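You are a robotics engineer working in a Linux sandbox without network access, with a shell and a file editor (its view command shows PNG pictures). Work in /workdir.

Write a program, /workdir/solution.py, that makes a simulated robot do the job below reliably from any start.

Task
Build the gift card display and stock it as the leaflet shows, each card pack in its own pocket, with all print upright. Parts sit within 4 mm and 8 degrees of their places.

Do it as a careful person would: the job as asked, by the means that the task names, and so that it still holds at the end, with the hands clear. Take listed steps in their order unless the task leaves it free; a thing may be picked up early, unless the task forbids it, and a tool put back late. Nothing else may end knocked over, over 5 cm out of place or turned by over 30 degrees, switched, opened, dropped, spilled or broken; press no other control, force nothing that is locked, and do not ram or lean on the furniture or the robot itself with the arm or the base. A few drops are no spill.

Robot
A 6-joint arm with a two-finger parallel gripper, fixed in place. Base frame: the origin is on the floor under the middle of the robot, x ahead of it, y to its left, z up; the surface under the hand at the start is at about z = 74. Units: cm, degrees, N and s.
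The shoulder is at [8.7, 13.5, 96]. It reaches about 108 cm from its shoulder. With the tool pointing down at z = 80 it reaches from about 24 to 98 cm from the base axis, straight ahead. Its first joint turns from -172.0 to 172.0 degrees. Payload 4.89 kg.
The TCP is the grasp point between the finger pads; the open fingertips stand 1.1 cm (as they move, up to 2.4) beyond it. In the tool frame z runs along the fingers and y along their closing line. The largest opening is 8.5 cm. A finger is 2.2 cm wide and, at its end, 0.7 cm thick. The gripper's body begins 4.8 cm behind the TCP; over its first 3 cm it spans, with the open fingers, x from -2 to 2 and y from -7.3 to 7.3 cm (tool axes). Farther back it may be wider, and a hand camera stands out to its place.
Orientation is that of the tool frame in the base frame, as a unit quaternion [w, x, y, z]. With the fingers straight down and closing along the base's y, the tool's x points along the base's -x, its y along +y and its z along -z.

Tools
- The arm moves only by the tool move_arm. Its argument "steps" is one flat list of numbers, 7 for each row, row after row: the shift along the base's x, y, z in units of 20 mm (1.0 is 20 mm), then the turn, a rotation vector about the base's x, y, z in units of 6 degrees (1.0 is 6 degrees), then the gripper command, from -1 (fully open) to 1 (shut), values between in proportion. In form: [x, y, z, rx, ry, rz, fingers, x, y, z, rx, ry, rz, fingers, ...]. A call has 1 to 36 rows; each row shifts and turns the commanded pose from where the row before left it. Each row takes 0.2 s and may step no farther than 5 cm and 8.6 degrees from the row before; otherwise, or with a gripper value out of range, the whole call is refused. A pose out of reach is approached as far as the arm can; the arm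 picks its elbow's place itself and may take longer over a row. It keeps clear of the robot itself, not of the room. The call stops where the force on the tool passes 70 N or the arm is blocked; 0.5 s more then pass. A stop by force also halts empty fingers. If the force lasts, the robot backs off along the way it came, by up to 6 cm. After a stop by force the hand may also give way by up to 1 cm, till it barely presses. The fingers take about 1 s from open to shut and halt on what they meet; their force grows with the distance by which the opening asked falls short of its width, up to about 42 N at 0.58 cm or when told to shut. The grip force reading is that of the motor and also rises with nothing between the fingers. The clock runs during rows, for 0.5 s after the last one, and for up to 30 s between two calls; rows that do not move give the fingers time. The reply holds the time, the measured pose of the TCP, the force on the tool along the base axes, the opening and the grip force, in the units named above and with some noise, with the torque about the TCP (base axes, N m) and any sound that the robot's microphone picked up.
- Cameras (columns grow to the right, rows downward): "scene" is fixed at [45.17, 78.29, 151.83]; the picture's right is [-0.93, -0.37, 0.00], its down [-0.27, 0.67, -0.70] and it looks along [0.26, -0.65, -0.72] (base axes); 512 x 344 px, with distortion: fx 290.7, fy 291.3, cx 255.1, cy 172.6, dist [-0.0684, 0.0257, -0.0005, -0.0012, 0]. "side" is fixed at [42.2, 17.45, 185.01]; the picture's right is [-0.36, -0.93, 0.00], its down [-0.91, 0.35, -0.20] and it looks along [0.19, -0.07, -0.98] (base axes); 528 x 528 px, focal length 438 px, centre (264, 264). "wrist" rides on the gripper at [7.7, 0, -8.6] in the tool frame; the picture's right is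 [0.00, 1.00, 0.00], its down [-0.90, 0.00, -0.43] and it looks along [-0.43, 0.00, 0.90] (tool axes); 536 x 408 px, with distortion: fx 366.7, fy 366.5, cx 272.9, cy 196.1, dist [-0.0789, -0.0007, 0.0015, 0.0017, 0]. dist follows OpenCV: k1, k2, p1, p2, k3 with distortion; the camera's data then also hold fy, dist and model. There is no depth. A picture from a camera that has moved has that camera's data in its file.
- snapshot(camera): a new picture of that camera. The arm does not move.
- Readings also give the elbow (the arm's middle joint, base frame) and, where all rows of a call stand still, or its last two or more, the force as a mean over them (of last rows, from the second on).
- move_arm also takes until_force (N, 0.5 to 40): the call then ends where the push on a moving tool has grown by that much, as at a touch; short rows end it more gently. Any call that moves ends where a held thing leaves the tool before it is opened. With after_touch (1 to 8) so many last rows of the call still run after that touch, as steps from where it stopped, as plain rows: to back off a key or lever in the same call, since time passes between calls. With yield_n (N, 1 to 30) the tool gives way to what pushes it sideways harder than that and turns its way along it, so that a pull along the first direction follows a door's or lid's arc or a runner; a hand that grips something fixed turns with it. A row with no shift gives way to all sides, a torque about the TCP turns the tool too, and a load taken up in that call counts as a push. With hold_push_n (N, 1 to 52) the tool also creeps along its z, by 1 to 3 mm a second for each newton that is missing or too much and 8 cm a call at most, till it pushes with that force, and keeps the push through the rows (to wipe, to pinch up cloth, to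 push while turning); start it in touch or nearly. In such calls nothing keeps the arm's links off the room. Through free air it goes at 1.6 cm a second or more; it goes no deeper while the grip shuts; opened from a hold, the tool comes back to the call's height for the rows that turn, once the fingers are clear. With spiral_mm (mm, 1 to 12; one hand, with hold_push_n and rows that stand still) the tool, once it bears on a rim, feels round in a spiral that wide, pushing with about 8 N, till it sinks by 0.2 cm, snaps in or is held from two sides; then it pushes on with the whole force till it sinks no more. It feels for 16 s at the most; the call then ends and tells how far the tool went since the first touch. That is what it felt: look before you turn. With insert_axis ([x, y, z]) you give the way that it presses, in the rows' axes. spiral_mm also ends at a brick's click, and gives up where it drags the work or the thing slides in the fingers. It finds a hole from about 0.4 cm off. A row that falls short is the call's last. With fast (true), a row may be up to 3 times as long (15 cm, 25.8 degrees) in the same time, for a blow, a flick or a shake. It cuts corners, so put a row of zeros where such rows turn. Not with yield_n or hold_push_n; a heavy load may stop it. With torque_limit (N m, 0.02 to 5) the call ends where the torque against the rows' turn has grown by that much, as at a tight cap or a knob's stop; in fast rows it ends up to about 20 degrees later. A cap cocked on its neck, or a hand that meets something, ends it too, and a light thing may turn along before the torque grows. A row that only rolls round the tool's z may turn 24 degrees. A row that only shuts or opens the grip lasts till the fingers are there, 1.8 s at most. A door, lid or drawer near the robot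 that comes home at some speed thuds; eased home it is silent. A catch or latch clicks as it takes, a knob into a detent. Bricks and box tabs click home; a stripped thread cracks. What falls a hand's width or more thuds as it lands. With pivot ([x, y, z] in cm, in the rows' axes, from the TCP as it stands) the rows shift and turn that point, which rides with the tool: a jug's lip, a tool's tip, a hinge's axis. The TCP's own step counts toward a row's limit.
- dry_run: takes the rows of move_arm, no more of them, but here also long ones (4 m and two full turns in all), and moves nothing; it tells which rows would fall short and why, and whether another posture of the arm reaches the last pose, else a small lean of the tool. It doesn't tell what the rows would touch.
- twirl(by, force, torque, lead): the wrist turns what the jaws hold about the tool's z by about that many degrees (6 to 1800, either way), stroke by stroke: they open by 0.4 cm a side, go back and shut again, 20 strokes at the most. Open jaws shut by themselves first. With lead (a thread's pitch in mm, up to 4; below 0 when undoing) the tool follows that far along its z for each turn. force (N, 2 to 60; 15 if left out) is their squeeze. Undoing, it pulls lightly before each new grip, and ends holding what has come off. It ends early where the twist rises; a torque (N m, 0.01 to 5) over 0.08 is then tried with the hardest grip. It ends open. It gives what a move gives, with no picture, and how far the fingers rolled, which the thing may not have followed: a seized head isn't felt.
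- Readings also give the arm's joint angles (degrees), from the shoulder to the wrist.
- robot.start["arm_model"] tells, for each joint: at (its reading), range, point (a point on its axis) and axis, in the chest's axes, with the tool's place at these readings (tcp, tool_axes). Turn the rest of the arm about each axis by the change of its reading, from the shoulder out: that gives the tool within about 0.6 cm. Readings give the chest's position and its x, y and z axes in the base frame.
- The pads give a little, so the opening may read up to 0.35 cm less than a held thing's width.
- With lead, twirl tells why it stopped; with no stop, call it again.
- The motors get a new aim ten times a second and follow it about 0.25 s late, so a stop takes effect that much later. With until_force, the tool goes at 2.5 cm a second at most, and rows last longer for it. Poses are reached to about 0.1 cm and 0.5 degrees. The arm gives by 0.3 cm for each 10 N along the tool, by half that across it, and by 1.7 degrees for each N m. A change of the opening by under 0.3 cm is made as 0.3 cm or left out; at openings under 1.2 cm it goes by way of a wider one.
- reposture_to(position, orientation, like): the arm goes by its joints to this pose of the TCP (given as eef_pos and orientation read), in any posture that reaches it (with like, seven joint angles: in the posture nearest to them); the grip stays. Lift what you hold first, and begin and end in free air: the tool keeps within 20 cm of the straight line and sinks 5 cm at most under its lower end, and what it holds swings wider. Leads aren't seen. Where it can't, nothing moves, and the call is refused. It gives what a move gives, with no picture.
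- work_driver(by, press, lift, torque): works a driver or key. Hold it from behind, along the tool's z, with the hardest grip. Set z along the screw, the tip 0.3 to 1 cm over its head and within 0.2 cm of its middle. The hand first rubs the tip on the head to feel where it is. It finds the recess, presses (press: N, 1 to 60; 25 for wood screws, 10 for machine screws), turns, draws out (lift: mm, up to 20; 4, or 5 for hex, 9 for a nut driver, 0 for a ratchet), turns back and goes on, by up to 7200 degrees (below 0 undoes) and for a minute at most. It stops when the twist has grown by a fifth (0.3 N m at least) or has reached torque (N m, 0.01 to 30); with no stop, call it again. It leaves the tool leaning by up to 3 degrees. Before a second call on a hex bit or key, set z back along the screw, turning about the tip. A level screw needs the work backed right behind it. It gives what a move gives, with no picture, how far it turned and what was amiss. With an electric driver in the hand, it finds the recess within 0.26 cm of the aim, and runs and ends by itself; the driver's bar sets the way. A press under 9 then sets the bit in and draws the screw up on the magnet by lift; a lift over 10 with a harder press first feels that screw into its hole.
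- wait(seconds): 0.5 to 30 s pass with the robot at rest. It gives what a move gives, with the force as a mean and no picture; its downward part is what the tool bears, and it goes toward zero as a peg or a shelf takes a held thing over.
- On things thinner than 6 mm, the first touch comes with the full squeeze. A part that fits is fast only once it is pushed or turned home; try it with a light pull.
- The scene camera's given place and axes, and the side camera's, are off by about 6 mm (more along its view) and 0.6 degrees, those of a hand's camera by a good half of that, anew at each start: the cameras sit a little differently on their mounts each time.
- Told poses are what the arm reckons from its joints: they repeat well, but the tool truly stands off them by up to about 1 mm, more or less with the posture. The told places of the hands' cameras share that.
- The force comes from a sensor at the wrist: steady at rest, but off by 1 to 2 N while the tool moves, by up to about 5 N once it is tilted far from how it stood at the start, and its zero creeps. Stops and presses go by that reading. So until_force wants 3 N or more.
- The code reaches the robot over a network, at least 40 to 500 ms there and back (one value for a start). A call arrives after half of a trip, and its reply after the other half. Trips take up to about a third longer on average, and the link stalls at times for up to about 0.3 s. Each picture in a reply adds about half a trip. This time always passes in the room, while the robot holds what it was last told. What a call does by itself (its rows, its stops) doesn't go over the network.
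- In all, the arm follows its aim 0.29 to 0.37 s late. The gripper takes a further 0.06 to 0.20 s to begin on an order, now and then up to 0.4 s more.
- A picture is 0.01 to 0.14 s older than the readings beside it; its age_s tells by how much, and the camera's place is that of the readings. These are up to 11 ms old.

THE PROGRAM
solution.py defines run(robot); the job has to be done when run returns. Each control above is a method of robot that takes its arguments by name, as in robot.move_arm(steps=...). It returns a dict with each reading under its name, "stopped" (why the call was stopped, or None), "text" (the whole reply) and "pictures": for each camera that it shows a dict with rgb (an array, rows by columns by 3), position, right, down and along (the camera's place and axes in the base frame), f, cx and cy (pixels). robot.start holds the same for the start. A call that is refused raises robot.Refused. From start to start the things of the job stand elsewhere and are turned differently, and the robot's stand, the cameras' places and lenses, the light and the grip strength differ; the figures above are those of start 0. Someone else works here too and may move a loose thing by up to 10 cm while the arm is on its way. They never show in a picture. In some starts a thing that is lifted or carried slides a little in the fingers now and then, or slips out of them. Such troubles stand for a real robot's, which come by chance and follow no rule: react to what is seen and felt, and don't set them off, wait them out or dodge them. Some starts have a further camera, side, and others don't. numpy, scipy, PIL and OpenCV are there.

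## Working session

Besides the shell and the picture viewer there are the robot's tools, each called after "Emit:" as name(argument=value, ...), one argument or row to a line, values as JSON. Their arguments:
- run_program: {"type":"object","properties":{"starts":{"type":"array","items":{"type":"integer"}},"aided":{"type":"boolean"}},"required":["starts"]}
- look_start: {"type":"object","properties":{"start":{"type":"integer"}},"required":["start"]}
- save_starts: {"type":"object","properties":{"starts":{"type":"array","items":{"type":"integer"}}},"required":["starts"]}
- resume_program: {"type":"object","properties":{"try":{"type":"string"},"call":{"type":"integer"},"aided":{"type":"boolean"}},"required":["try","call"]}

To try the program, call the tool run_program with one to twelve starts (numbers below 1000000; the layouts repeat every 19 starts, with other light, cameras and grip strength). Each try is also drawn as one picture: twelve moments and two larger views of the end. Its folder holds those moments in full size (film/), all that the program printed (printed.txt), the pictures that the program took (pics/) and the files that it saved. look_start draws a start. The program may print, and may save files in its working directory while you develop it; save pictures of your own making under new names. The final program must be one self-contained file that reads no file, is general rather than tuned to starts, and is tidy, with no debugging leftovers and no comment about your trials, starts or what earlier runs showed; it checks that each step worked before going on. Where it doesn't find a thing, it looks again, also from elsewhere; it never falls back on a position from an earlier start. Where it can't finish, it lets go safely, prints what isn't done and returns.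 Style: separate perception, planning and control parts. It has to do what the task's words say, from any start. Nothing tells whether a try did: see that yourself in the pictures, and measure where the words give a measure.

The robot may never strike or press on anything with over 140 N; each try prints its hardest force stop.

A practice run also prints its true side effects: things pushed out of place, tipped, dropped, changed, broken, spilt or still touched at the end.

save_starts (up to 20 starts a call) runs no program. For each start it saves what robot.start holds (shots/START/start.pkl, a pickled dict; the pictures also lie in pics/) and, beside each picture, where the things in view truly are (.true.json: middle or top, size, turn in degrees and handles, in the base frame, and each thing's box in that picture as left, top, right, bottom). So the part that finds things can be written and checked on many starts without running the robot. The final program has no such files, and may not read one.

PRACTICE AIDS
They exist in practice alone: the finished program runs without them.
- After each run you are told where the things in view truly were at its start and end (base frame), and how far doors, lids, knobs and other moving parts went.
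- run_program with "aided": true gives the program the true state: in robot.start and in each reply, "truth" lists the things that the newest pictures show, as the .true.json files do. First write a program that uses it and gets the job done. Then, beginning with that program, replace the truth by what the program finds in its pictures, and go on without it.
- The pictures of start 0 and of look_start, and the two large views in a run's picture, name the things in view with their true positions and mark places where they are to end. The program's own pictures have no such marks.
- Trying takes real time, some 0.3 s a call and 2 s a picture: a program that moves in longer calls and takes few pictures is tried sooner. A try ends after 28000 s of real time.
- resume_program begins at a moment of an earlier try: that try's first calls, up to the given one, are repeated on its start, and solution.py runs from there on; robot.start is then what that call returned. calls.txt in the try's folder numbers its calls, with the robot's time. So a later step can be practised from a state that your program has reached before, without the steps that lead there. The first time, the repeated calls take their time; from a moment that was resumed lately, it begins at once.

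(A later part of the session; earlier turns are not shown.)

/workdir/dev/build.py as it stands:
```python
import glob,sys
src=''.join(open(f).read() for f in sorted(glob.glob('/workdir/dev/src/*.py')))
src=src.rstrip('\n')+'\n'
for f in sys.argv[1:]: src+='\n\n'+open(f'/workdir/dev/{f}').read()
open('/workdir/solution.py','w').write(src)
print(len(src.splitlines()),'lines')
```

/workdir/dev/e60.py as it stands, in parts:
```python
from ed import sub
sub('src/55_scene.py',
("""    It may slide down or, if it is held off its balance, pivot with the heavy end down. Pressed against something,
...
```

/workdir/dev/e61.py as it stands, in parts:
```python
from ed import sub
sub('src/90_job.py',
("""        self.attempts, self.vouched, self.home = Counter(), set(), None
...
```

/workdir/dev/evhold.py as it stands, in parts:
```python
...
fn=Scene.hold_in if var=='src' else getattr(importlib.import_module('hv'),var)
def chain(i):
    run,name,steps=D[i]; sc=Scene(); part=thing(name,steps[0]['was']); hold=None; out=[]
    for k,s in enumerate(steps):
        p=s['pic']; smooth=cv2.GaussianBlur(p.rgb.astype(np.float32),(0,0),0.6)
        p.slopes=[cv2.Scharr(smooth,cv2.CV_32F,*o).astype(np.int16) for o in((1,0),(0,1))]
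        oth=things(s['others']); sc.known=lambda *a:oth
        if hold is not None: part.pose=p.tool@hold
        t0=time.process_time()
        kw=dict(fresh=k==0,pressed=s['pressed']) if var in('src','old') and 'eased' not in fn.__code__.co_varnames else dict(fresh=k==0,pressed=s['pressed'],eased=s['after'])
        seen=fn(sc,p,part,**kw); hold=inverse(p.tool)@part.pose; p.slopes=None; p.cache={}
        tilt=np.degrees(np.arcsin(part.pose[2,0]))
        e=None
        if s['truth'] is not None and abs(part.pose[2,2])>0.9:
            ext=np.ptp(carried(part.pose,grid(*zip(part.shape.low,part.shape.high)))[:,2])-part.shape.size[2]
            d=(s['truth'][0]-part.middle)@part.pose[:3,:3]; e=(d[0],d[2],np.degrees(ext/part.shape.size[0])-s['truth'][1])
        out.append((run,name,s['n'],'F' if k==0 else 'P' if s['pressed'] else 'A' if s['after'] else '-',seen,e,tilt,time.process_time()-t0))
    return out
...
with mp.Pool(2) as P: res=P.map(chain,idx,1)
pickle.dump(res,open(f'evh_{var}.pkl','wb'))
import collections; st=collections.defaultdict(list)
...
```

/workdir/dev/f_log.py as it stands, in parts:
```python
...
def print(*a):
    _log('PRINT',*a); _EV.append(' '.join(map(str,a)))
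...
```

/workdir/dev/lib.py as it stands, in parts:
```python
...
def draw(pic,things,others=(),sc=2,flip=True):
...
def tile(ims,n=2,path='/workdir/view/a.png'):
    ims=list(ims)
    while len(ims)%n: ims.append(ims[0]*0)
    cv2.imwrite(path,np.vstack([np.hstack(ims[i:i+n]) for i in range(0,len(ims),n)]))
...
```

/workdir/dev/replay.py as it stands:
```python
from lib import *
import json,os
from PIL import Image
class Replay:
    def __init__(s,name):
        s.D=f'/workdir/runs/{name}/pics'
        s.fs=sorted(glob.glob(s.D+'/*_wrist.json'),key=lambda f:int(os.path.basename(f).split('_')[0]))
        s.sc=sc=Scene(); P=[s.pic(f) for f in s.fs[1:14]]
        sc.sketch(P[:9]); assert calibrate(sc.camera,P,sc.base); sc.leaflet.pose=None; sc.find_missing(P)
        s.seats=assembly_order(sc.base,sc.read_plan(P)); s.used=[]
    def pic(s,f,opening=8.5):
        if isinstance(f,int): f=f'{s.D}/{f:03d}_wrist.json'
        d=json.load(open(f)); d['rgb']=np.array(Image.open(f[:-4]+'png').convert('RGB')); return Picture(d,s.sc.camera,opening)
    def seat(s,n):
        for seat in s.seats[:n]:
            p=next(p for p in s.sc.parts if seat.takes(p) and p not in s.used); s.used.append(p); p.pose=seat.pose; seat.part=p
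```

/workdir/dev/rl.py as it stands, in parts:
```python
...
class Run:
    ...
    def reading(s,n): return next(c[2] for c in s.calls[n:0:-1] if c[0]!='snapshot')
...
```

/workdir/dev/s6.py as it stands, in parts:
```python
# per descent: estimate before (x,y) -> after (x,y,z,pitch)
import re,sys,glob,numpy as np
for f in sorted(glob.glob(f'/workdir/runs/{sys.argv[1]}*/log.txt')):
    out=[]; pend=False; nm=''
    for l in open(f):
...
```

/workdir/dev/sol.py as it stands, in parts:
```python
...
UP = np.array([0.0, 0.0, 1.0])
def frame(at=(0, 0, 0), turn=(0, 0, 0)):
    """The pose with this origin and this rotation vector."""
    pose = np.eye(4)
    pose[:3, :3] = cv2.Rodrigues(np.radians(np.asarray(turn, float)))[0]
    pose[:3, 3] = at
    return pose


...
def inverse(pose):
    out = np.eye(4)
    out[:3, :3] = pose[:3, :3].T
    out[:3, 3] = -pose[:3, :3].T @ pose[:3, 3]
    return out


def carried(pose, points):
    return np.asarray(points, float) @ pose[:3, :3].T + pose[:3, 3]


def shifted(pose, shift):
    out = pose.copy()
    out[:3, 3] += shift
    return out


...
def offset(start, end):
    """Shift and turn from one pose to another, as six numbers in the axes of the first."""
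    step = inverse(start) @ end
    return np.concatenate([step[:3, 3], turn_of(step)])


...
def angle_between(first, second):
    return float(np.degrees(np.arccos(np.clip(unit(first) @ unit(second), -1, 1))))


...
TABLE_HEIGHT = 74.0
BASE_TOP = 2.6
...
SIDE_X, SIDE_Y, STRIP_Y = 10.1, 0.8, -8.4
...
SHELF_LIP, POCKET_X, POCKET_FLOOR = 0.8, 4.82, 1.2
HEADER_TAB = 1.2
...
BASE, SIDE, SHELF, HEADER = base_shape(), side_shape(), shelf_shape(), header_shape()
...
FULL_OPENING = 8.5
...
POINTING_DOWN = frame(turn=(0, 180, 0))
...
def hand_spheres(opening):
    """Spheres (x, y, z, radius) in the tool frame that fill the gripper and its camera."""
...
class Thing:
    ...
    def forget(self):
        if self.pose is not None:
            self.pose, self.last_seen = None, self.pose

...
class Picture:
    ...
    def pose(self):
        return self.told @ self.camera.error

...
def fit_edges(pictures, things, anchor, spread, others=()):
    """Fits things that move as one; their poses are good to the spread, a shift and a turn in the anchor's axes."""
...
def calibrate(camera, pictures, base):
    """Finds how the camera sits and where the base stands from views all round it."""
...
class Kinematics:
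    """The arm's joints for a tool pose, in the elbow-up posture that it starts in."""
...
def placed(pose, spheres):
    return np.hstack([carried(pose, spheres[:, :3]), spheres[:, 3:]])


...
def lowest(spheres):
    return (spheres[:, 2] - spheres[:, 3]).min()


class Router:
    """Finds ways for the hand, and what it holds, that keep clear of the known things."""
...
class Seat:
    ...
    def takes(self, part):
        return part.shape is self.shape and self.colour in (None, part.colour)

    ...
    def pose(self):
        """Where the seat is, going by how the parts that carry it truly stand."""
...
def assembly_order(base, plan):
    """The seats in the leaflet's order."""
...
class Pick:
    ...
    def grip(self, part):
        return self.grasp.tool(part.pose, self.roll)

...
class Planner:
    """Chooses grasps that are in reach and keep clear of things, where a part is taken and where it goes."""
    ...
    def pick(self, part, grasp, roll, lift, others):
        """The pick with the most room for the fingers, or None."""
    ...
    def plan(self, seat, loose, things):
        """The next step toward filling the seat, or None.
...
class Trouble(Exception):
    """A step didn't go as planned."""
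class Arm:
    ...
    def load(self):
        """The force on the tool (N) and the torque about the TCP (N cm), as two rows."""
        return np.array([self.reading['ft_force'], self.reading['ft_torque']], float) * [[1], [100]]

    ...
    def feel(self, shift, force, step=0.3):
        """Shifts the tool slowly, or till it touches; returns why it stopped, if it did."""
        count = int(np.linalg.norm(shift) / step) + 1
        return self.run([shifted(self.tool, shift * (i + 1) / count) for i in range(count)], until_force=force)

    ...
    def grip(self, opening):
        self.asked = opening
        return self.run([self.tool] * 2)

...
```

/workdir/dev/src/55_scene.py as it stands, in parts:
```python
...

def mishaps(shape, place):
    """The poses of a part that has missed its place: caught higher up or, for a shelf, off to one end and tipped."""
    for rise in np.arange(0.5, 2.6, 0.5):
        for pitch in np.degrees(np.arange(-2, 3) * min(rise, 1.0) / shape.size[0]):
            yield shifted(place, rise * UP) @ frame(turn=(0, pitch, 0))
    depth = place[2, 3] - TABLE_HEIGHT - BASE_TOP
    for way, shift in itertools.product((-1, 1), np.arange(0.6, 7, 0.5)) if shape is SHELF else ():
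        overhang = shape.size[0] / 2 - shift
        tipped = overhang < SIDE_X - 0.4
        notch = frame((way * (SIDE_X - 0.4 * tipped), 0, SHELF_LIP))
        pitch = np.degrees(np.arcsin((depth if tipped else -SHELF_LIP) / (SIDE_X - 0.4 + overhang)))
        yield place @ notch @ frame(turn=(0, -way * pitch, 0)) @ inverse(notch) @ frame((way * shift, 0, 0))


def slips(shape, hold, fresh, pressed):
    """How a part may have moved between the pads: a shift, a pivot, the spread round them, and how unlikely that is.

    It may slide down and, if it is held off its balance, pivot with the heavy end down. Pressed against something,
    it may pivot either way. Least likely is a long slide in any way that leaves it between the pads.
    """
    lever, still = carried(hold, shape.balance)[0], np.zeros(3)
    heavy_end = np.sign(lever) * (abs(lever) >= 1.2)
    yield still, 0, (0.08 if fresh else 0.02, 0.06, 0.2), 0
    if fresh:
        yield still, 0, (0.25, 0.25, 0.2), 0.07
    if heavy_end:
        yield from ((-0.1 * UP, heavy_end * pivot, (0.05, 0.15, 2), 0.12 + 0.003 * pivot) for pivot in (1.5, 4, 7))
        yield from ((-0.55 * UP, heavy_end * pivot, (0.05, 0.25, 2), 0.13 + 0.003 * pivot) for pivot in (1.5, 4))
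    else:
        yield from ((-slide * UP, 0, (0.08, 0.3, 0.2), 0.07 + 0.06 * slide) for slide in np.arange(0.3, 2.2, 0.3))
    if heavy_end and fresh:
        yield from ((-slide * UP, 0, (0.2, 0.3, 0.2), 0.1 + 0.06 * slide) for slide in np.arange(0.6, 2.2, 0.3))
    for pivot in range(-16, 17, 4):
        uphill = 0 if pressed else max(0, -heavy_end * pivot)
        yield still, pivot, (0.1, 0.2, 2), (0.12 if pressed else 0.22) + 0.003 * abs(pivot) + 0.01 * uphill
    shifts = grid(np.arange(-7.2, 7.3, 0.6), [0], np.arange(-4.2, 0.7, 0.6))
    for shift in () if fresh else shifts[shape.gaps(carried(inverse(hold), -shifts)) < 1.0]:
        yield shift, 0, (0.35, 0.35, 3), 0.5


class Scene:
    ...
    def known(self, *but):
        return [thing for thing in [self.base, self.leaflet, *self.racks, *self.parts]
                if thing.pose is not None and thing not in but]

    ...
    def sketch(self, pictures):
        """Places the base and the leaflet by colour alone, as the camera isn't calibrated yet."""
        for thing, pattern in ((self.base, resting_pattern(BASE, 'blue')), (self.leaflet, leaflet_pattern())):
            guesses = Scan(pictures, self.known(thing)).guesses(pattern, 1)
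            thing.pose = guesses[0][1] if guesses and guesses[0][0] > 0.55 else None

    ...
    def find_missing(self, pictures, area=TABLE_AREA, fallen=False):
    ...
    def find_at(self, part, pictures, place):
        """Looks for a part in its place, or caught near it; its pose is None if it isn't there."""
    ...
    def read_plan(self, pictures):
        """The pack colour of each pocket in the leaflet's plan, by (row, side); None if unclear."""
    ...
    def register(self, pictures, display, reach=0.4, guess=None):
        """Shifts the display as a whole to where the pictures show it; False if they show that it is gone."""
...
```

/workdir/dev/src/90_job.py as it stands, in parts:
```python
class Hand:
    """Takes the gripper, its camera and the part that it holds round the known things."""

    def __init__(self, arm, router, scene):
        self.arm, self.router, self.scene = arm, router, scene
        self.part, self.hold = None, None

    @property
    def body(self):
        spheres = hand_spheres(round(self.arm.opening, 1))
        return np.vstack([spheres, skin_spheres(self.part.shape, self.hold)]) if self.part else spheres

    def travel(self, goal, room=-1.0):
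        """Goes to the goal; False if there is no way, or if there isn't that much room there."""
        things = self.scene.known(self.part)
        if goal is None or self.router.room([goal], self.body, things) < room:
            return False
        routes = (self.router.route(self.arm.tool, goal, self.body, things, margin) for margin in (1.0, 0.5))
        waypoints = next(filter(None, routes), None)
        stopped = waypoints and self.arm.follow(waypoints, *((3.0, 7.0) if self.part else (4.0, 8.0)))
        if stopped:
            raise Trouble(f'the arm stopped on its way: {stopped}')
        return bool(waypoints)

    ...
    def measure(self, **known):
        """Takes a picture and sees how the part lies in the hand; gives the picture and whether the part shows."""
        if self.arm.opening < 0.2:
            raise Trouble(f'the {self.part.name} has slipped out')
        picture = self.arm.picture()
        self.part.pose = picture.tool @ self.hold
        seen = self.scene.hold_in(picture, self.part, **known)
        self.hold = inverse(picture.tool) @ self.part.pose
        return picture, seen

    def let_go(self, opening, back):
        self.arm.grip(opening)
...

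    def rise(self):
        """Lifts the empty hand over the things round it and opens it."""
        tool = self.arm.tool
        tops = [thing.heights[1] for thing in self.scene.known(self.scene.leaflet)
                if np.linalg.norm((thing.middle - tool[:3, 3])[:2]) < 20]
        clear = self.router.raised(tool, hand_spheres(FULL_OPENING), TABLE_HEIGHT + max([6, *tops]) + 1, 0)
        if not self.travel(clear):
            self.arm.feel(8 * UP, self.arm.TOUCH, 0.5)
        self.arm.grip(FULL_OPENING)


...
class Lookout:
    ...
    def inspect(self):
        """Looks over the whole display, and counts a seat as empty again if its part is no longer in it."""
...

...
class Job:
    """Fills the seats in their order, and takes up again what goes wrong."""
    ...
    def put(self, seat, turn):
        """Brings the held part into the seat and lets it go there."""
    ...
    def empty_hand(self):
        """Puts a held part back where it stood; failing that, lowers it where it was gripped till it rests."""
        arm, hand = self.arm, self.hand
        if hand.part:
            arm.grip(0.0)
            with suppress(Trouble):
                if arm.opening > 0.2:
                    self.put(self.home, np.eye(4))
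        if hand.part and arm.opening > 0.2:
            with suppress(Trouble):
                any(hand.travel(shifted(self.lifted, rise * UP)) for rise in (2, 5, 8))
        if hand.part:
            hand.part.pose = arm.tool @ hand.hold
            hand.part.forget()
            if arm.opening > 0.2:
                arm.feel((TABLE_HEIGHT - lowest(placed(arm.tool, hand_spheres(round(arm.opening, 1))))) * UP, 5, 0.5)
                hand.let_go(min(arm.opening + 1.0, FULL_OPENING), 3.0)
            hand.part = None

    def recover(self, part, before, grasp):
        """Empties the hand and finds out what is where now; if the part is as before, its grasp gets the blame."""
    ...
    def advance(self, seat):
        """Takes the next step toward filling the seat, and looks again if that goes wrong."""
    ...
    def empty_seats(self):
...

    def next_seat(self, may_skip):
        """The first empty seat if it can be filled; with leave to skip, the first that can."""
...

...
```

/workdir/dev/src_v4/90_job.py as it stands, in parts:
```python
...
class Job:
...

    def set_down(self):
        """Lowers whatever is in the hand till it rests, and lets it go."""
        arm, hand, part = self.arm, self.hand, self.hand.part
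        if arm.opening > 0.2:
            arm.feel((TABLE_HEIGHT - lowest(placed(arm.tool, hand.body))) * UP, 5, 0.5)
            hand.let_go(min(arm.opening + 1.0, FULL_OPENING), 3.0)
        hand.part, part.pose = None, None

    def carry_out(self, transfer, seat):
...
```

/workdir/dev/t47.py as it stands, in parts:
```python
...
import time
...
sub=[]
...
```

```bash
cd /workdir/dev && export OMP_NUM_THREADS=1 && python t47.py 2.27 2>&1 | tail -22 && (time python evhold.py src) 2>&1 | tail -22
```

```text
True
True True
True [ 0.301 -0.02  -1.589  0.004 -0.008 -0.02 ] 1.27
[   4.85     0.038  -11.637    0.086    0.047 -179.795]
356 True [-0.008  0.001 -0.011 -0.    -0.024 -0.004] seat [  3.251  -0.03    3.413  -0.337 -15.26    0.238] 0.96 20
358 True [ 0.289  0.001 -0.196 -0.006 -1.636  0.001] seat [  3.684  -0.009   2.055  -0.078 -17.107   0.185] 1.24 20
362 True [ 0.642 -0.004 -0.385 -0.022 -3.742 -0.012] seat [  4.058   0.01   -0.542  -0.136 -19.76    0.258] 1.4 35
364 True [ 0.013 -0.001  0.001 -0.004 -0.043 -0.009] seat [  4.148  -0.024   4.33   -0.163 -19.832   0.247] 1.4 36
370 True [-0.003  0.005 -0.    -0.002  0.016  0.002] seat [  2.55   -0.001   1.631  -0.24  -11.941  -0.09 ] 1.34 35
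373 True [ 0.522 -0.014 -0.372 -0.02  -3.147 -0.026] seat [  3.17    0.107  -0.473   0.12  -15.482   0.019] 1.14 42
377 True [ 0.246 -0.005 -0.142 -0.018 -1.433 -0.006] seat [  3.212   0.032  -0.66   -0.242 -16.603   0.081] 1.32 44
381 True [ 0.019 -0.004 -0.005 -0.018 -0.094  0.002] seat [  3.172   0.064  -0.691  -0.297 -16.852   0.079] 1.31 43
385 True [ 0.011 -0.004 -0.003 -0.017 -0.062 -0.001] seat [  3.098   0.071  -0.74   -0.097 -17.259   0.066] 1.18 43
389 True [ 0.011  0.004 -0.003  0.001 -0.07   0.01 ] seat [  2.859  -0.037   2.133  -0.497 -17.036   0.147] 1.4 42
396 True [ 0.009  0.016  0.002  0.033 -0.048  0.028] seat [  4.03   -0.061   1.21   -0.306 -18.062  -0.284] 1.31 42
401 True [ 0.289 -0.019 -0.233 -0.019 -1.77  -0.024] seat [  4.405   0.159  -0.792  -0.099 -20.233  -0.396] 1.17 45
405 True [ 0.005 -0.006 -0.001 -0.01  -0.025 -0.007] seat [  4.274   0.198  -0.804  -0.15  -20.043  -0.402] 1.06 45
409 True [ 0.008 -0.002 -0.002 -0.011 -0.047  0.002] seat [  4.136   0.127  -0.794  -0.168 -20.098  -0.215] 1.23 45
413 True [ 0.006 -0.001 -0.001 -0.011 -0.031  0.021] seat [  4.025   0.122  -0.873   0.004 -20.363  -0.079] 1.11 45
417 True [ 0.007 -0.003 -0.002 -0.008 -0.031  0.004] seat [  3.866   0.119   1.862  -0.207 -19.891  -0.468] 1.38 45
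424 True [ 0.012  0.019  0.003  0.037 -0.045  0.022] seat [  4.609  -0.039   1.096  -0.192 -19.946  -0.434] 1.35 42
430 True [ 0.624  0.014 -0.366 -0.002 -3.661  0.   ] seat [  5.169  -0.088  -0.973   0.066 -23.683  -0.339] 1.27 41
016_start63 n pack 246-(-0.2,0.2,3) 249-(-0.2,0.2,3) 252P(-0.2,0.2,3) 3
016_start65 header 342-(-0.1,0.4,-2) 1
016_start66 header 332-(0.0,0.5,0) 334-(0.0,0.6,0) 2
016_start73 d pack 376-(0.1,-0.3,-3) 378-(0.2,-0.3,-3) 2
019_start109 ['357F 0.1', '359- 3.5', '365- 3.5', '369P 4.2', '373P 6.0', '377P 5.9', '381P 5.9', '383A 5.7', '387- 14.6', '390- 3.5', '395P 3.3']
019_start109 ['416F 0.0', '418- -0.0', '422- -0.1', '425- -0.1']
020_start112 e pack 278-(-0.2,0.0,2) 1
020_start112 k pack 477-(0.2,-0.1,2) 480-(0.1,-0.1,-2) 483-(0.2,-0.2,-2) 3
020_start112 n pack 505-(0.1,-0.0,2) 1
020_start116 header 325-(0.2,-0.2,-3) 331-(0.2,-0.2,-3) 336P(0.2,-0.2,-3) 3
020_start116 header 368F(1.1,0.2,-2) 370-(0.7,-0.5,-4) 376-(1.1,0.2,1) 379-(0.8,-0.0,-1) 4
020_start116 strip 402-(-0.2,0.1,3) 1
side 174 rms [0.055 0.123 0.315]
shelf 76 rms [0.077 0.182 0.156]
pack 206 rms [0.09  0.123 0.724]
header 134 rms [0.181 0.182 0.73 ]
strip 142 rms [0.053 0.132 0.4  ]
time 0.3082070556781353 unseen 0

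real	2m25.825s
user	4m38.284s
sys	0m3.257s
```

```bash
cd /workdir/dev && cat t50.py; cat f_173.py; ls /workdir/runs/036_start184/pics | tail -30; tail -15 /workdir/runs/036_start184/printed.txt
```

```text
import sys; sys.argv=['',2.27]
src=open('t47.py').read().replace("h.pose=shifted(h.pose,float","home=h.pose; h.pose=shifted(h.pose,float").replace("print(n,s,","0 and print(n,s,")
exec(src)
K=Kinematics(pickle.load(open('/workdir/shots/184/start.pkl','rb'))); RT=Router(K); PL=Planner(RT,sc.known())
print(offset(POINTING_DOWN,hold))
for t in (np.eye(4),HALF_TURN):
    tool=home@t@inverse(hold); print(K.reaches(tool),PL.drop(h,hold,0.4,home@t,sc.known(h)))
d=PL.drop(h,hold,0.4,home,sc.known(h))
body=np.vstack([hand_spheres(0.4),skin_spheres(HEADER,hold)])
goal=shifted(home,(d.hover+2.2)*UP)@inverse(hold); st=shifted(p.tool,2.8*UP)
print(RT.room([goal],body,sc.known(h)),RT.room([st],body,sc.known(h)),RT.route(st,goal,body,sc.known(h),1.0) is not None)
print('---'); pads=frame((0,0,fingertip(0.4)-0.8))
for pv in (-12,-8,-4,0,4,8,12):
    H=pads@frame(turn=(0,pv,0))@inverse(pads)@hold; d=PL.drop(h,H,0.4,home,sc.known(h)); r=None
    if d:
        body=np.vstack([hand_spheres(0.4),skin_spheres(HEADER,H)]); goal=shifted(home,(d.hover+2.2)*UP)@inverse(H)
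        r=[(round(RT.room([shifted(p.tool,u*UP)],body,sc.known(h)),2),[RT.route(shifted(p.tool,u*UP),goal,body,sc.known(h),m) is not None for m in(1,.5)]) for u in (2.8,)]
    print(pv,round(offset(POINTING_DOWN,H)[3],1),K.reaches(home@inverse(H)),d is not None,r)
print(home[:3,3],K.origin)
# practice only: rebuilds what the program knew from the pictures of an earlier try
import glob,json,os
from PIL import Image
def _work(self):
    D='/workdir/runs/032_start173/pics'; sc=self.scene; L=self.lookout
    fs=sorted(glob.glob(D+'/*_wrist.json'),key=lambda f:int(os.path.basename(f).split('_')[0]))
    def pic(f):
        d=json.load(open(f)); d['rgb']=np.array(Image.open(f[:-4]+'png').convert('RGB')); return Picture(d,sc.camera,8.5)
    P=[pic(f) for f in fs[1:14]]
    sc.sketch(P[:9]); calibrate(sc.camera,P,sc.base); sc.leaflet.pose=None; sc.find_missing(P)
    L.seats=assembly_order(sc.base,sc.read_plan(P)); used=[]
    self.planner=Planner(self.router,sc.known())
    for seat in L.seats[:5]:
        p=next(p for p in sc.parts if seat.takes(p) and p not in used); used.append(p); p.pose=seat.pose; seat.part=p
    seat=L.seats[4]; sh=seat.part; seat.part=None; L.seats=L.seats[:7]
    if self.arm.opening<3:
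        self.arm.asked=0.0
        h=np.array([[-0.866,0.003,-0.501,0.608],[-0.001,1.,0.008,0.016],[0.501,0.007,-0.866,3.442],[0,0,0,1]])
        self.hand.part,self.hand.hold=sh,frame(h[:3,3],turn_of(h)); sh.pose=self.arm.tool@self.hand.hold
        turn=max(seat.turns,key=lambda t:(seat.pose@t)[:3,0]@sh.pose[:3,0])
        self.put(seat,turn); self.hand.rise(); L.check(seat,sh)
    else:
        sh.forget(); self.recover(sh,seat.pose,None)
    while seat:=self.next_seat(False): self.advance(seat)
    L.inspect(); print('left',[s.name for s in self.empty_seats()])
Job.work=_work
586_wrist.json
586_wrist.png
588_wrist.json
588_wrist.png
590_wrist.json
590_wrist.png
593_wrist.json
593_wrist.png
595_wrist.json
595_wrist.png
597_wrist.json
597_wrist.png
600_wrist.json
600_wrist.png
604_wrist.json
604_wrist.png
606_wrist.json
606_wrist.png
610_wrist.json
610_wrist.png
616_wrist.json
616_wrist.png
623_wrist.json
623_wrist.png
625_wrist.json
625_wrist.png
627_wrist.json
627_wrist.png
629_wrist.json
629_wrist.png
Looking again, as the green pack has slipped out.
Looking again, as the header did not go in.
Looking again, as no grasp is found for the header.
Looking again, as no grasp is found for the header.
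Looking again, as no grasp is found for the header.
Looking again, as no grasp is found for the header.
Stopped, as all attempts are used up. Not done: header.
```

```bash
cd /workdir/dev && export OMP_NUM_THREADS=1 && cp evh_src.pkl evh_new.pkl && python - <<'EOF'
s=open('evhold.py').read()
s=s.replace("def chain(i):","""import re
_s=open('src_v11/55_scene.py').read(); exec(_s[_s.index('def slips'):_s.index('class Scene')],sol.__dict__)
def chain(i):""").replace("f'evh_{var}.pkl'","'evh_v11.pkl'")
open('evhold11.py','w').write(s)
EOF
python evhold11.py src header strip 2>&1 | tail; python - <<'EOF'
import pickle,numpy as np
a={(r[0],r[1],r[2]):r for ch in pickle.load(open('/workdir/dev/evh_v11.pkl','rb')) for r in ch}
b={(r[0],r[1],r[2]):r for ch in pickle.load(open('/workdir/dev/evh_new.pkl','rb')) for r in ch}
for k in a:
    if a[k][5] and b[k][5] and np.abs((np.array(a[k][5])-b[k][5])/(0.1,0.1,0.5)).max()>1: print(k,a[k][3],np.round(a[k][5],2),np.round(b[k][5],2))
EOF
```

```text
016_start65 header 342-(-0.1,0.4,-2) 1
019_start109 ['357F 0.1', '359- 3.5', '365- 3.5', '369P 4.2', '373P 6.0', '377P 5.9', '381P 5.9', '383A 5.7', '387- 14.0', '390- 3.5', '395P 3.3']
019_start109 ['416F 0.0', '418- -0.0', '422- -0.1', '425- -0.1']
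020_start116 header 368F(1.1,0.2,-2) 370-(0.7,-0.5,-4) 376-(1.1,0.2,1) 379-(0.8,-0.0,-1) 4
020_start116 strip 402-(-0.2,0.1,3) 1
header 134 rms [0.179 0.094 0.524]
strip 142 rms [0.054 0.118 0.395]
time 0.22474523801960786 unseen 0
('011_start52', 'header', 402) - [-0.04  0.04  0.35] [-0.03  0.7   1.3 ]
('011_start52', 'header', 404) - [-0.06  0.04  0.01] [-0.    0.66  1.31]
('011_start52', 'header', 407) - [-0.05  0.02 -0.22] [0.01 0.63 1.08]
('012_start40', 'strip', 1536) - [-0.08  0.04  1.15] [-0.04  0.4   1.22]
('012_start40', 'strip', 1542) - [-0.13  0.07  1.31] [-0.08  0.42  1.39]
('012_start40', 'strip', 1546) - [-0.06  0.09  1.32] [-0.01  0.43  1.41]
('012_start55', 'header', 702) - [ 0.03 -0.09  0.06] [0.   0.45 0.41]
('012_start55', 'header', 707) - [ 0.   -0.07  0.12] [-0.01  0.48 -0.4 ]
('012_start55', 'header', 711) - [ 0.05 -0.08  0.08] [ 0.02  0.46 -0.11]
('016_start60', 'header', 321) - [ 0.   -0.06 -0.08] [0.02 0.52 0.52]
('016_start60', 'header', 323) - [-0.02 -0.07  0.16] [-0.    0.49  0.75]
('016_start60', 'header', 326) - [ 0.   -0.11  0.12] [-0.05  0.46  0.23]
('016_start66', 'header', 332) - [-0.02  0.01  0.03] [0.   0.49 0.23]
('016_start66', 'header', 334) - [0.01 0.07 0.04] [0.03 0.55 0.22]
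('020_start116', 'header', 325) - [ 0.07 -0.19 -0.99] [ 0.2  -0.22 -3.39]
('020_start116', 'header', 331) - [ 0.09 -0.15 -0.96] [ 0.22 -0.18 -3.37]
('020_start116', 'header', 336) P [ 0.08 -0.19 -0.95] [ 0.21 -0.22 -2.99]
```

```bash
cd /workdir/dev && export OMP_NUM_THREADS=1 && cat > v53b.py <<'EOF'
def mk2(cf,cn,sn):
    def f(shape,hold,fresh,pressed):
        lever,still=carried(hold,shape.balance)[0],np.zeros(3)
        yield still,0,(0.08 if fresh else 0.02,0.06,0.2),0
        if fresh: yield still,0,(0.25,0.25,0.2),0.07
        if abs(lever)<1.2:
            yield from((-s*UP,0,(0.08,0.3,0.2),0.07+0.06*s) for s in np.arange(0.3,2.2,0.3))
        else:
            yield from((-0.1*UP,np.sign(lever)*p,(0.05,0.15,2),0.12+0.003*p) for p in(1.5,4,7))
            c=cf if fresh else cn
            if c: yield from((-0.55*UP,np.sign(lever)*p,(0.05,0.25,2),c+0.003*p) for p in(1.5,4))
            sd=0.1 if fresh else sn
            if sd: yield from((-s*UP,0,(0.2,0.3,0.2),sd+0.06*s) for s in np.arange(0.6,2.2,0.3))
        for p in range(-16,17,4):
            yield still,p,(0.1,0.2,2),(0.12 if pressed else 0.22)+(0.003+0.01*(not pressed and p*lever<0 and abs(lever)>1.2))*abs(p)
    return f
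V={'v0':V['v0'],'v3':mk2(.13,.13,0),'a':mk2(.13,0,0),'b':mk2(0,0,0),'c':mk2(.13,.2,0),'d':mk2(.13,.25,0)}
EOF
(time python t53.py v53b.py) 2>&1 | tail -40
```

```text
('header', '-', 'both') 29 v0: 11/2  v3:  2/0  a: 11/2  b: 11/2  c:  8/0  d:  8/0 
('header', '-', 'none') 29 v0:  0/0  v3:  2/0  a:  0/0  b:  0/0  c:  0/0  d:  0/0 
('header', '-', 'pivot') 29 v0:  0/0  v3:  0/0  a:  0/0  b:  0/0  c:  0/0  d:  0/0 
('header', '-', 'slide') 29 v0: 12/3  v3:  4/0  a: 12/2  b: 12/2  c:  5/0  d:  7/0 
('header', 'F', 'both') 30 v0: 17/6  v3:  3/2  a:  3/2  b: 17/5  c:  3/2  d:  3/2 
('header', 'F', 'long') 30 v0: 30/24 v3: 10/5  a: 10/5  b: 11/6  c: 10/5  d: 10/5 
('header', 'F', 'none') 30 v0:  0/0  v3:  0/0  a:  0/0  b:  0/0  c:  0/0  d:  0/0 
('header', 'F', 'pivot') 30 v0:  4/0  v3:  4/0  a:  4/0  b:  4/0  c:  4/0  d:  4/0 
('header', 'F', 'slide') 30 v0: 13/1  v3:  7/0  a:  7/0  b: 10/0  c:  7/0  d:  7/0 
('pack', '-', 'both') 5 v0:  4/0  v3:  0/0  a:  4/0  b:  4/0  c:  0/0  d:  1/0 
('pack', '-', 'none') 5 v0:  0/0  v3:  0/0  a:  0/0  b:  0/0  c:  0/0  d:  0/0 
('pack', '-', 'pivot') 5 v0:  0/0  v3:  0/0  a:  0/0  b:  0/0  c:  0/0  d:  0/0 
('pack', '-', 'slide') 5 v0:  5/0  v3:  0/0  a:  5/0  b:  5/0  c:  0/0  d:  2/0 
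('pack', 'F', 'both') 5 v0:  3/0  v3:  0/0  a:  0/0  b:  2/0  c:  0/0  d:  0/0 
('pack', 'F', 'long') 5 v0:  5/5  v3:  0/0  a:  0/0  b:  0/0  c:  0/0  d:  0/0 
('pack', 'F', 'none') 5 v0:  0/0  v3:  0/0  a:  0/0  b:  0/0  c:  0/0  d:  0/0 
('pack', 'F', 'pivot') 5 v0:  1/0  v3:  1/0  a:  1/0  b:  1/0  c:  1/0  d:  1/0 
('pack', 'F', 'slide') 5 v0:  2/0  v3:  1/0  a:  1/0  b:  0/0  c:  1/0  d:  1/0 
('strip', '-', 'both') 32 v0:  9/0  v3:  3/0  a:  9/0  b:  9/0  c:  8/0  d:  8/0 
('strip', '-', 'none') 32 v0:  0/0  v3:  0/0  a:  0/0  b:  0/0  c:  0/0  d:  0/0 
('strip', '-', 'pivot') 32 v0:  0/0  v3:  0/0  a:  0/0  b:  0/0  c:  0/0  d:  0/0 
('strip', '-', 'slide') 32 v0: 14/1  v3:  5/0  a: 14/0  b: 14/0  c:  7/0  d: 11/0 
('strip', 'F', 'both') 34 v0: 13/2  v3:  7/0  a:  7/0  b: 13/1  c:  7/0  d:  7/0 
('strip', 'F', 'long') 34 v0: 34/28 v3: 24/12 a: 24/12 b: 24/12 c: 24/12 d: 24/12
('strip', 'F', 'none') 34 v0:  0/0  v3:  0/0  a:  0/0  b:  0/0  c:  0/0  d:  0/0 
('strip', 'F', 'pivot') 34 v0: 10/9  v3: 10/8  a: 10/8  b: 10/9  c: 10/8  d: 10/8 
('strip', 'F', 'slide') 34 v0: 22/0  v3: 20/0  a: 20/0  b: 20/0  c: 20/0  d: 20/0 

real	5m57.816s
user	11m21.706s
sys	0m7.394s
```

```bash
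cd /workdir/dev && export OMP_NUM_THREADS=1 && cat > e62.py <<'EOF'
from ed import sub
sub('src/55_scene.py',
("""        yield from ((-0.1 * UP, heavy_end * pivot, (0.05, 0.15, 2), 0.12 + 0.003 * pivot) for pivot in (1.5, 4, 7))
        yield from ((-0.55 * UP, heavy_end * pivot, (0.05, 0.25, 2), 0.13 + 0.003 * pivot) for pivot in (1.5, 4))
""","""        doubt = 0.13 if fresh else 0.2
        yield from ((-0.1 * UP, heavy_end * pivot, (0.05, 0.15, 2), 0.12 + 0.003 * pivot) for pivot in (1.5, 4, 7))
        yield from ((-0.55 * UP, heavy_end * pivot, (0.05, 0.25, 2), doubt + 0.003 * pivot) for pivot in (1.5, 4))
"""))
sub('src/90_job.py',
("""        if hand.part:
            arm.grip(0.0)
            with suppress(Trouble):
                if arm.opening > 0.2:
                    self.put(self.home, np.eye(4))
        if hand.part and arm.opening > 0.2:
            with suppress(Trouble):
                any(hand.travel(shifted(self.lifted, rise * UP)) for rise in (2, 5, 8))
        if hand.part:
            hand.part.pose = arm.tool @ hand.hold
            hand.part.forget()
            if arm.opening > 0.2:
                arm.feel((TABLE_HEIGHT - lowest(placed(arm.tool, hand_spheres(round(arm.opening, 1))))) * UP, 5, 0.5)
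                hand.let_go(min(arm.opening + 1.0, FULL_OPENING), 3.0)
            hand.part = None
""","""        if hand.part:
            arm.grip(0.0)
        with suppress(Trouble):
            if hand.loaded:
                self.put(self.home, np.eye(4))
        with suppress(Trouble):
            if hand.loaded:
                any(hand.travel(shifted(self.lifted, rise * UP)) for rise in (2, 5, 8))
        if hand.part:
            hand.part.pose = arm.tool @ hand.hold
            hand.part.forget()
        if hand.loaded:
            hand.set_down()
        hand.part = None
"""),
("""    def travel(self, goal, room=-1.0):
""","""    @property
    def loaded(self):
        return self.part is not None and self.arm.opening > 0.2

    def travel(self, goal, room=-1.0):
"""),
("""        if self.arm.opening < 0.2:
            raise Trouble(f'the {self.part.name} has slipped out')
""","""        if not self.loaded:
            raise Trouble(f'the {self.part.name} has slipped out')
"""),
("""    def rise(self):
""","""    def set_down(self):
        \"\"\"Lowers the held part till it rests, and lets it go.\"\"\"
        spheres = placed(self.arm.tool, hand_spheres(round(self.arm.opening, 1)))
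        self.arm.feel((TABLE_HEIGHT - lowest(spheres)) * UP, 5, 0.5)
        self.let_go(min(self.arm.opening + 1.0, FULL_OPENING), 3.0)

    def rise(self):
"""))
EOF
PYTHONPATH=. python e62.py && python evhold.py src header strip 2>&1 | tail -9; python t47.py 2.27 2>&1 | sed -n 3,7p
```

```text
011_start52 header 402-(-0.0,0.7,1) 404-(-0.0,0.7,1) 407-(0.0,0.6,1) 3
016_start65 header 342-(-0.1,0.4,-2) 1
019_start109 ['357F 0.1', '359- 3.5', '365- 3.5', '369P 4.2', '373P 6.0', '377P 5.9', '381P 5.9', '383A 5.7', '387- 14.6', '390- 3.5', '395P 3.3']
019_start109 ['416F 0.0', '418- -0.0', '422- -0.1', '425- -0.1']
020_start116 header 368F(1.1,0.2,-2) 370-(0.7,-0.5,-4) 376-(1.1,0.2,1) 379-(0.8,-0.0,-1) 4
020_start116 strip 402-(-0.2,0.1,3) 1
header 134 rms [0.179 0.137 0.555]
strip 142 rms [0.054 0.118 0.395]
time 0.23531213699346404 unseen 0
True [ 0.301 -0.02  -1.589  0.004 -0.008 -0.02 ] 1.27
[   4.85     0.038  -11.637    0.086    0.047 -179.795]
356 True [-0.008  0.001 -0.011 -0.    -0.024 -0.004] seat [  3.251  -0.03    3.413  -0.337 -15.26    0.238] 0.96 20
358 True [ 0.289  0.001 -0.196 -0.006 -1.636  0.001] seat [  3.684  -0.009   2.055  -0.078 -17.107   0.185] 1.24 20
362 True [ 0.642 -0.004 -0.385 -0.022 -3.742 -0.012] seat [  4.058   0.01   -0.542  -0.136 -19.76    0.258] 1.4 35
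```

```bash
cd /workdir/dev && ls /workdir/runs/036_start184/ && ls /workdir/runs/036_start184/pics | grep wrist.png | tr -d '\n' | sed 's/_wrist.png/ /g' | cut -c 400- && grep -n -i "header" /workdir/runs/036_start184/*.txt | grep -v printed | head; python - <<'EOF'
import cv2,numpy as np,glob,os
D='/workdir/runs/036_start184/pics'
fs=sorted(glob.glob(D+'/*_wrist.png'),key=lambda f:int(os.path.basename(f).split('_')[0]))
fs=[f for f in fs if 432<int(os.path.basename(f).split('_')[0])][:6]
ims=[]
for f in fs:
    im=np.ascontiguousarray(cv2.imread(f)[::-1,::-1]); cv2.putText(im,os.path.basename(f)[:3],(4,400),0,0.8,(0,255,255),2); ims.append(im)
cv2.imwrite('/workdir/view/a.png',np.vstack([np.hstack(ims[:3]),np.hstack(ims[3:])]))
EOF
```

```text
calls.txt
film
film.png
pics
printed.txt
solution.py
 358 362 364 370 373 377 381 385 389 396 401 405 409 413 417 424 430 439 441 443 446 450 452 454 456 459 461 463 465 467 469 471 473 475 478 480 482 484 486 488 490 492 494 496 498 501 503 505 507 511 513 515 517 520 522 524 526 528 530 532 534 536 540 543 545 547 549 551 553 555 557 559 561 563 565 570 572 574 576 578 580 582 584 586 588 590 593 595 597 600 604 606 610 616 623 625 627 629 
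```

View /workdir/view/a.png

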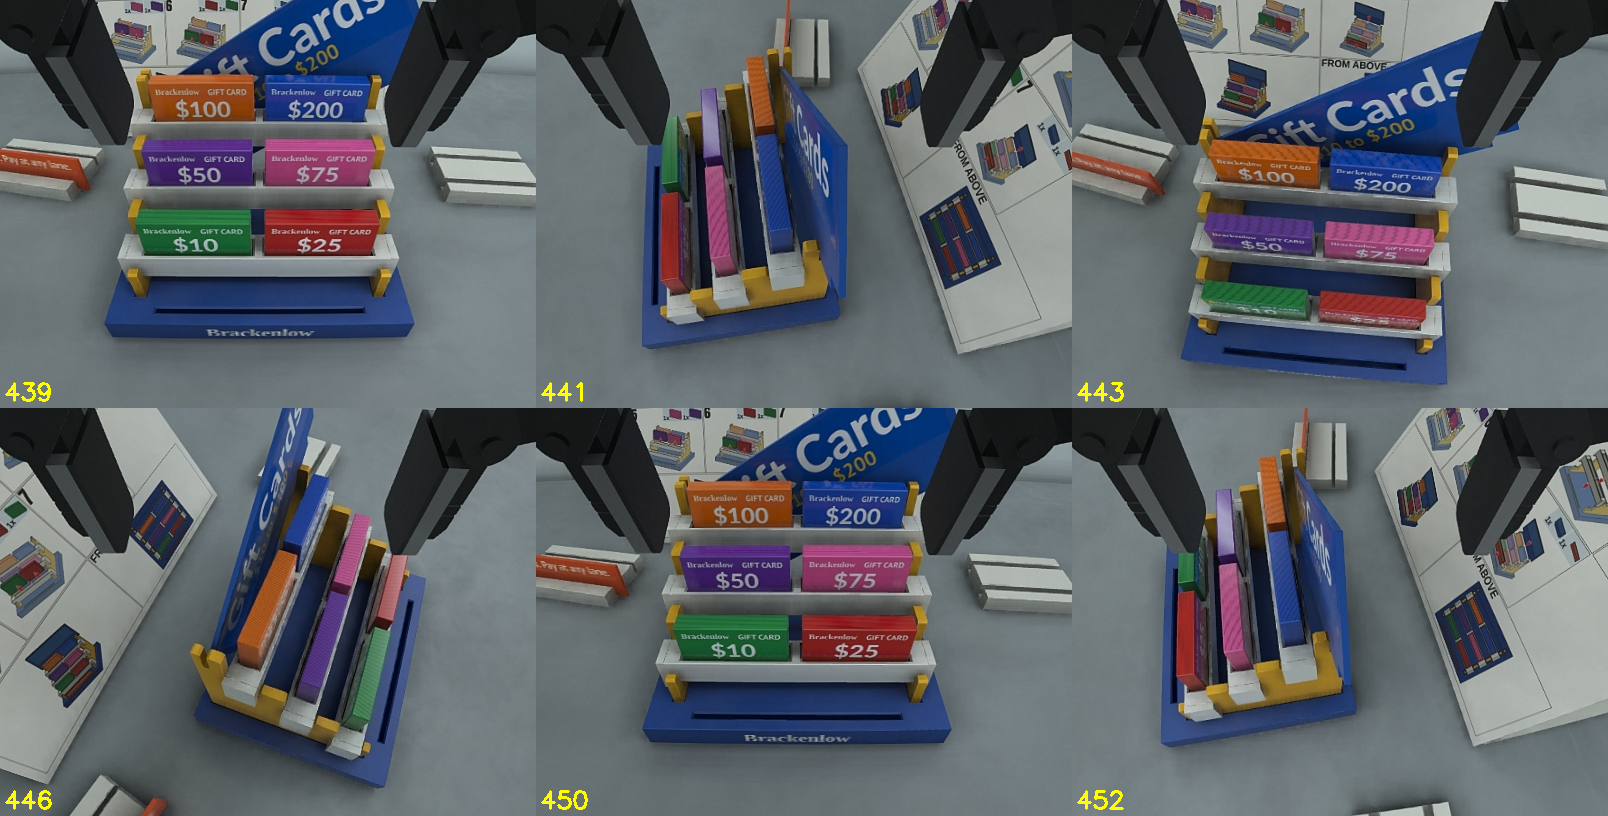

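```bash
cd /workdir/dev && export OMP_NUM_THREADS=1 && cat > e63.py <<'EOF'
from ed import sub
sub('src/55_scene.py',
('''def mishaps(shape, place):
    """The poses of a part that has missed its place: caught higher up or, for a shelf, off to one end and tipped."""
    for rise in np.arange(0.5, 2.6, 0.5):
        for pitch in np.degrees(np.arange(-2, 3) * min(rise, 1.0) / shape.size[0]):
            yield shifted(place, rise * UP) @ frame(turn=(0, pitch, 0))
    depth = place[2, 3] - TABLE_HEIGHT - BASE_TOP
    for way, shift in itertools.product((-1, 1), np.arange(0.6, 7, 0.5)) if shape is SHELF else ():
        overhang = shape.size[0] / 2 - shift
        tipped = overhang < SIDE_X - 0.4
        notch = frame((way * (SIDE_X - 0.4 * tipped), 0, SHELF_LIP))
        pitch = np.degrees(np.arcsin((depth if tipped else -SHELF_LIP) / (SIDE_X - 0.4 + overhang)))
        yield place @ notch @ frame(turn=(0, -way * pitch, 0)) @ inverse(notch) @ frame((way * shift, 0, 0))
''','''def tipped_shelves(place):
    """The poses of a shelf that is off to one end: up on its lip, or with the other end down between the sides."""
    depth = place[2, 3] - TABLE_HEIGHT - BASE_TOP
    for way, shift in itertools.product((-1, 1), np.arange(0.6, 7, 0.5)):
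        overhang = SHELF.size[0] / 2 - shift
        tipped = overhang < SIDE_X - 0.4
        notch = frame((way * (SIDE_X - 0.4 * tipped), 0, SHELF_LIP))
        pitch = np.degrees(np.arcsin((depth if tipped else -SHELF_LIP) / (SIDE_X - 0.4 + overhang)))
        yield place @ notch @ frame(turn=(0, -way * pitch, 0)) @ inverse(notch) @ frame((way * shift, 0, 0))


def tipped_headers(place):
    """The poses of a header that is off to one end: its lower edge lies in one fork and its end in the other."""
    fork = SIDE_X - 0.4
    slopes = [(3.5, 1.4), (3.5, 0.7), *((pitch, 0.0) for pitch in np.arange(3.5, 34, 2.5))]
    for way, (pitch, overlap) in itertools.product((-1, 1), slopes):
        along = 2 * fork * np.cos(np.radians(pitch)) + overlap - HEADER.size[0] / 2
        yield place @ frame((way * fork, 0, HEADER_TAB), (0, -way * pitch, 0)) @ frame((-way * along, 0, 0))


def mishaps(shape, place):
    """The poses of a part that has missed its place: caught higher up, or tipped."""
    for rise in np.arange(0.5, 2.6, 0.5):
        for pitch in np.degrees(np.arange(-2, 3) * min(rise, 1.0) / shape.size[0]):
            yield shifted(place, rise * UP) @ frame(turn=(0, pitch, 0))
    if shape in (SHELF, HEADER):
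        yield from tipped_shelves(place) if shape is SHELF else tipped_headers(place)
'''))
EOF
PYTHONPATH=. python e63.py && cat > t60.py <<'EOF'
from replay import *
import time
R=Replay('036_start184'); sc=R.sc
K=Kinematics(pickle.load(open('/workdir/shots/184/start.pkl','rb'))); RT=Router(K); PL=Planner(RT,sc.known())
R.seat(11); seat=R.seats[11]
h=next(p for p in sc.parts if p.shape is HEADER); h.forget()
P=[R.pic(n) for n in (439,441,443,446)]
print(sc.register(P[:1],[sc.base]+R.used))
for S in (P,P[:1],[P[0],P[1],P[3]]):
    t=time.time(); sc.find_at(h,S,seat.pose); print(None if h.pose is None else offset(seat.pose,h.pose),time.time()-t, None if h.pose is None else fit_edges(S,[h],h.level,(.01,)*6,sc.known(h)).merit)
tile([draw(p,[h],sc.known(),sc=1) for p in P],2)
print(h.racked,h.flat,h.middle)
t=time.time(); st=PL.plan(seat,[p for p in sc.parts if p not in R.used],sc.known()); print(type(st),time.time()-t)
if st: print(st.seat.name,st.pick.lift,st.pick.roll,st.pick.opening,st.pick.back,offset(POINTING_DOWN,st.pick.grasp.tips),angle_between(st.pick.grip(h)[:3,2],-UP))
EOF
python t60.py
```

```text
True
[  5.499  -0.055  -1.474  -1.298 -31.639   0.386] 6.059473037719727 1.2218841899373907
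[  5.552  -0.05   -1.4    -0.69  -31.363   0.255] 1.0074574947357178 1.2305824436293575
[  5.494  -0.059  -1.465  -1.315 -31.652   0.384] 4.857305526733398 1.2287252029109843
False False [85.019  4.239 89.265]
<class 'sol.Transfer'> 0.14417457580566406
header 3.6 0 2.4 4.5 [  -5.7      0.      -7.412  -23.495    0.    -178.46 ] 16.763011018496453
```

View /workdir/view/a.png

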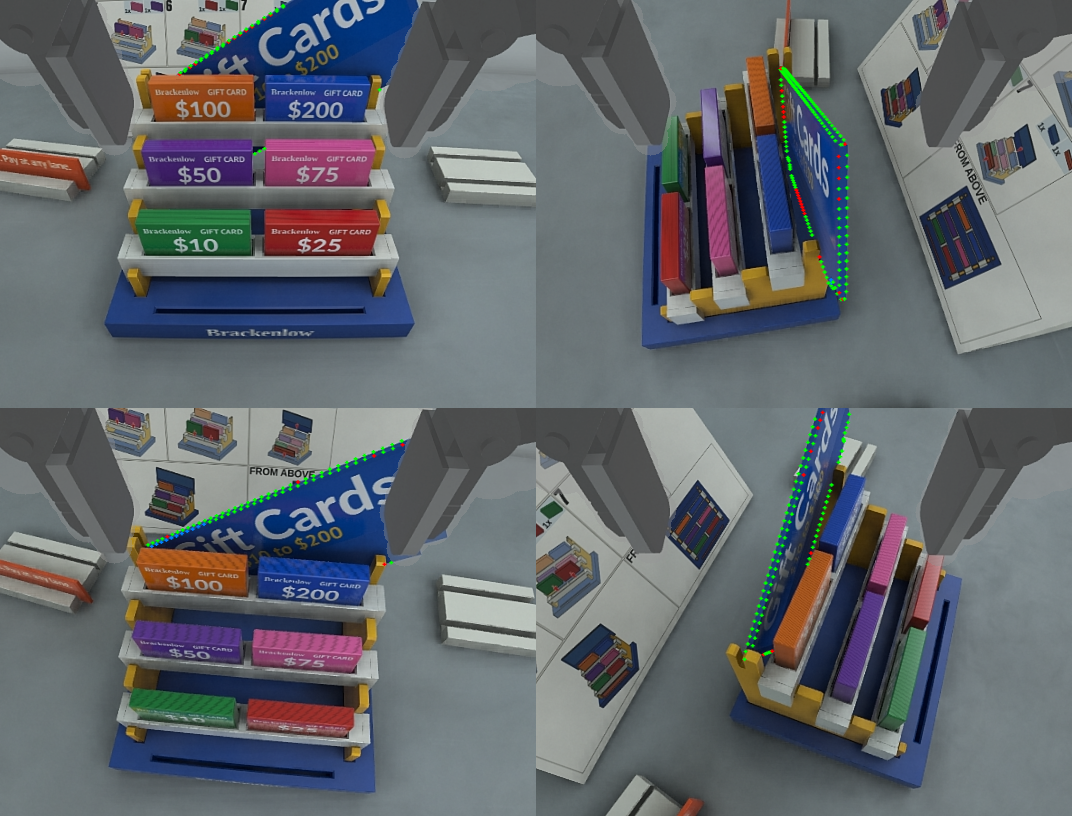

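```bash
cd /workdir/dev && head -3 /workdir/runs/036_start184/calls.txt | cut -c1-160; grep -n -c snapshot /workdir/runs/036_start184/calls.txt; python - <<'EOF'
import glob,os
D='/workdir/runs/036_start184'
fs=sorted(int(os.path.basename(f).split('_')[0]) for f in glob.glob(D+'/pics/*_wrist.png'))
L=[l.rstrip() for l in open(D+'/calls.txt')]
S=[i for i,l in enumerate(L) if 'snapshot' in l]
print(len(fs),len(S))
for n in (344,346,354,430,439):
    i=S[fs.index(n)-1]; print(n,L[i][:100])
i=S[fs.index(430)-1]
for l in L[i:i+11]: print(l[:120])
EOF
```

```text
1 3.4 s move_arm
2 3.8 s snapshot
3 7.4 s move_arm
197
198 197
344 299 651.5 s snapshot
346 301 656.6 s snapshot
354 308 670.4 s snapshot
430 381 783.5 s snapshot
439 390 805.0 s snapshot
381 783.5 s snapshot
382 788.9 s move_arm
383 790.3 s move_arm
384 793.0 s move_arm
385 794.5 s move_arm
386 796.7 s move_arm
387 797.9 s move_arm
388 800.3 s move_arm
389 804.7 s move_arm
390 805.0 s snapshot
391 809.7 s move_arm
```

```bash
cd /workdir/dev && cat > f_184.py <<'EOF'
# practice only: rebuilds what the program knew from the pictures of an earlier try
import glob,json,os
from PIL import Image
def _work(self):
    D='/workdir/runs/036_start184/pics'; sc=self.scene; L=self.lookout
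    fs=sorted(glob.glob(D+'/*_wrist.json'),key=lambda f:int(os.path.basename(f).split('_')[0]))
    def pic(f):
        d=json.load(open(f)); d['rgb']=np.array(Image.open(f[:-4]+'png').convert('RGB')); return Picture(d,sc.camera,8.5)
    P=[pic(f) for f in fs[1:14]]
    sc.sketch(P[:9]); calibrate(sc.camera,P,sc.base); sc.leaflet.pose=None; sc.find_missing(P)
    L.seats=assembly_order(sc.base,sc.read_plan(P)); used=[]
    self.planner=Planner(self.router,sc.known())
    for seat in L.seats[:11]:
        p=next(p for p in sc.parts if seat.takes(p) and p not in used); used.append(p); p.pose=seat.pose; seat.part=p
    seat=L.seats[11]; h=sc.parts[0]
    if self.arm.reading['time']>700:
        before=h.pose; h.pose=seat.pose; h.forget(); self.recover(h,before,None); print('found',offset(seat.pose,h.pose))
    else:
        put=self.put; n=[0]
        def failing(s,turn):
            n[0]+=1
            if n[0]==1:
                self.hand.travel(shifted(s.pose@turn,6*UP)@inverse(self.hand.hold)); self.hand.hold=frame(turn=(0,12,0))@self.hand.hold
            if n[0]<=2: raise Trouble('(forced)')
            put(s,turn)
        self.put=failing
    while seat:=self.next_seat(False): self.advance(seat)
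    L.inspect(); print('left',[s.name for s in self.empty_seats()])
Job.work=_work
EOF
python build.py f_184.py
```

```text
2194 lines
```

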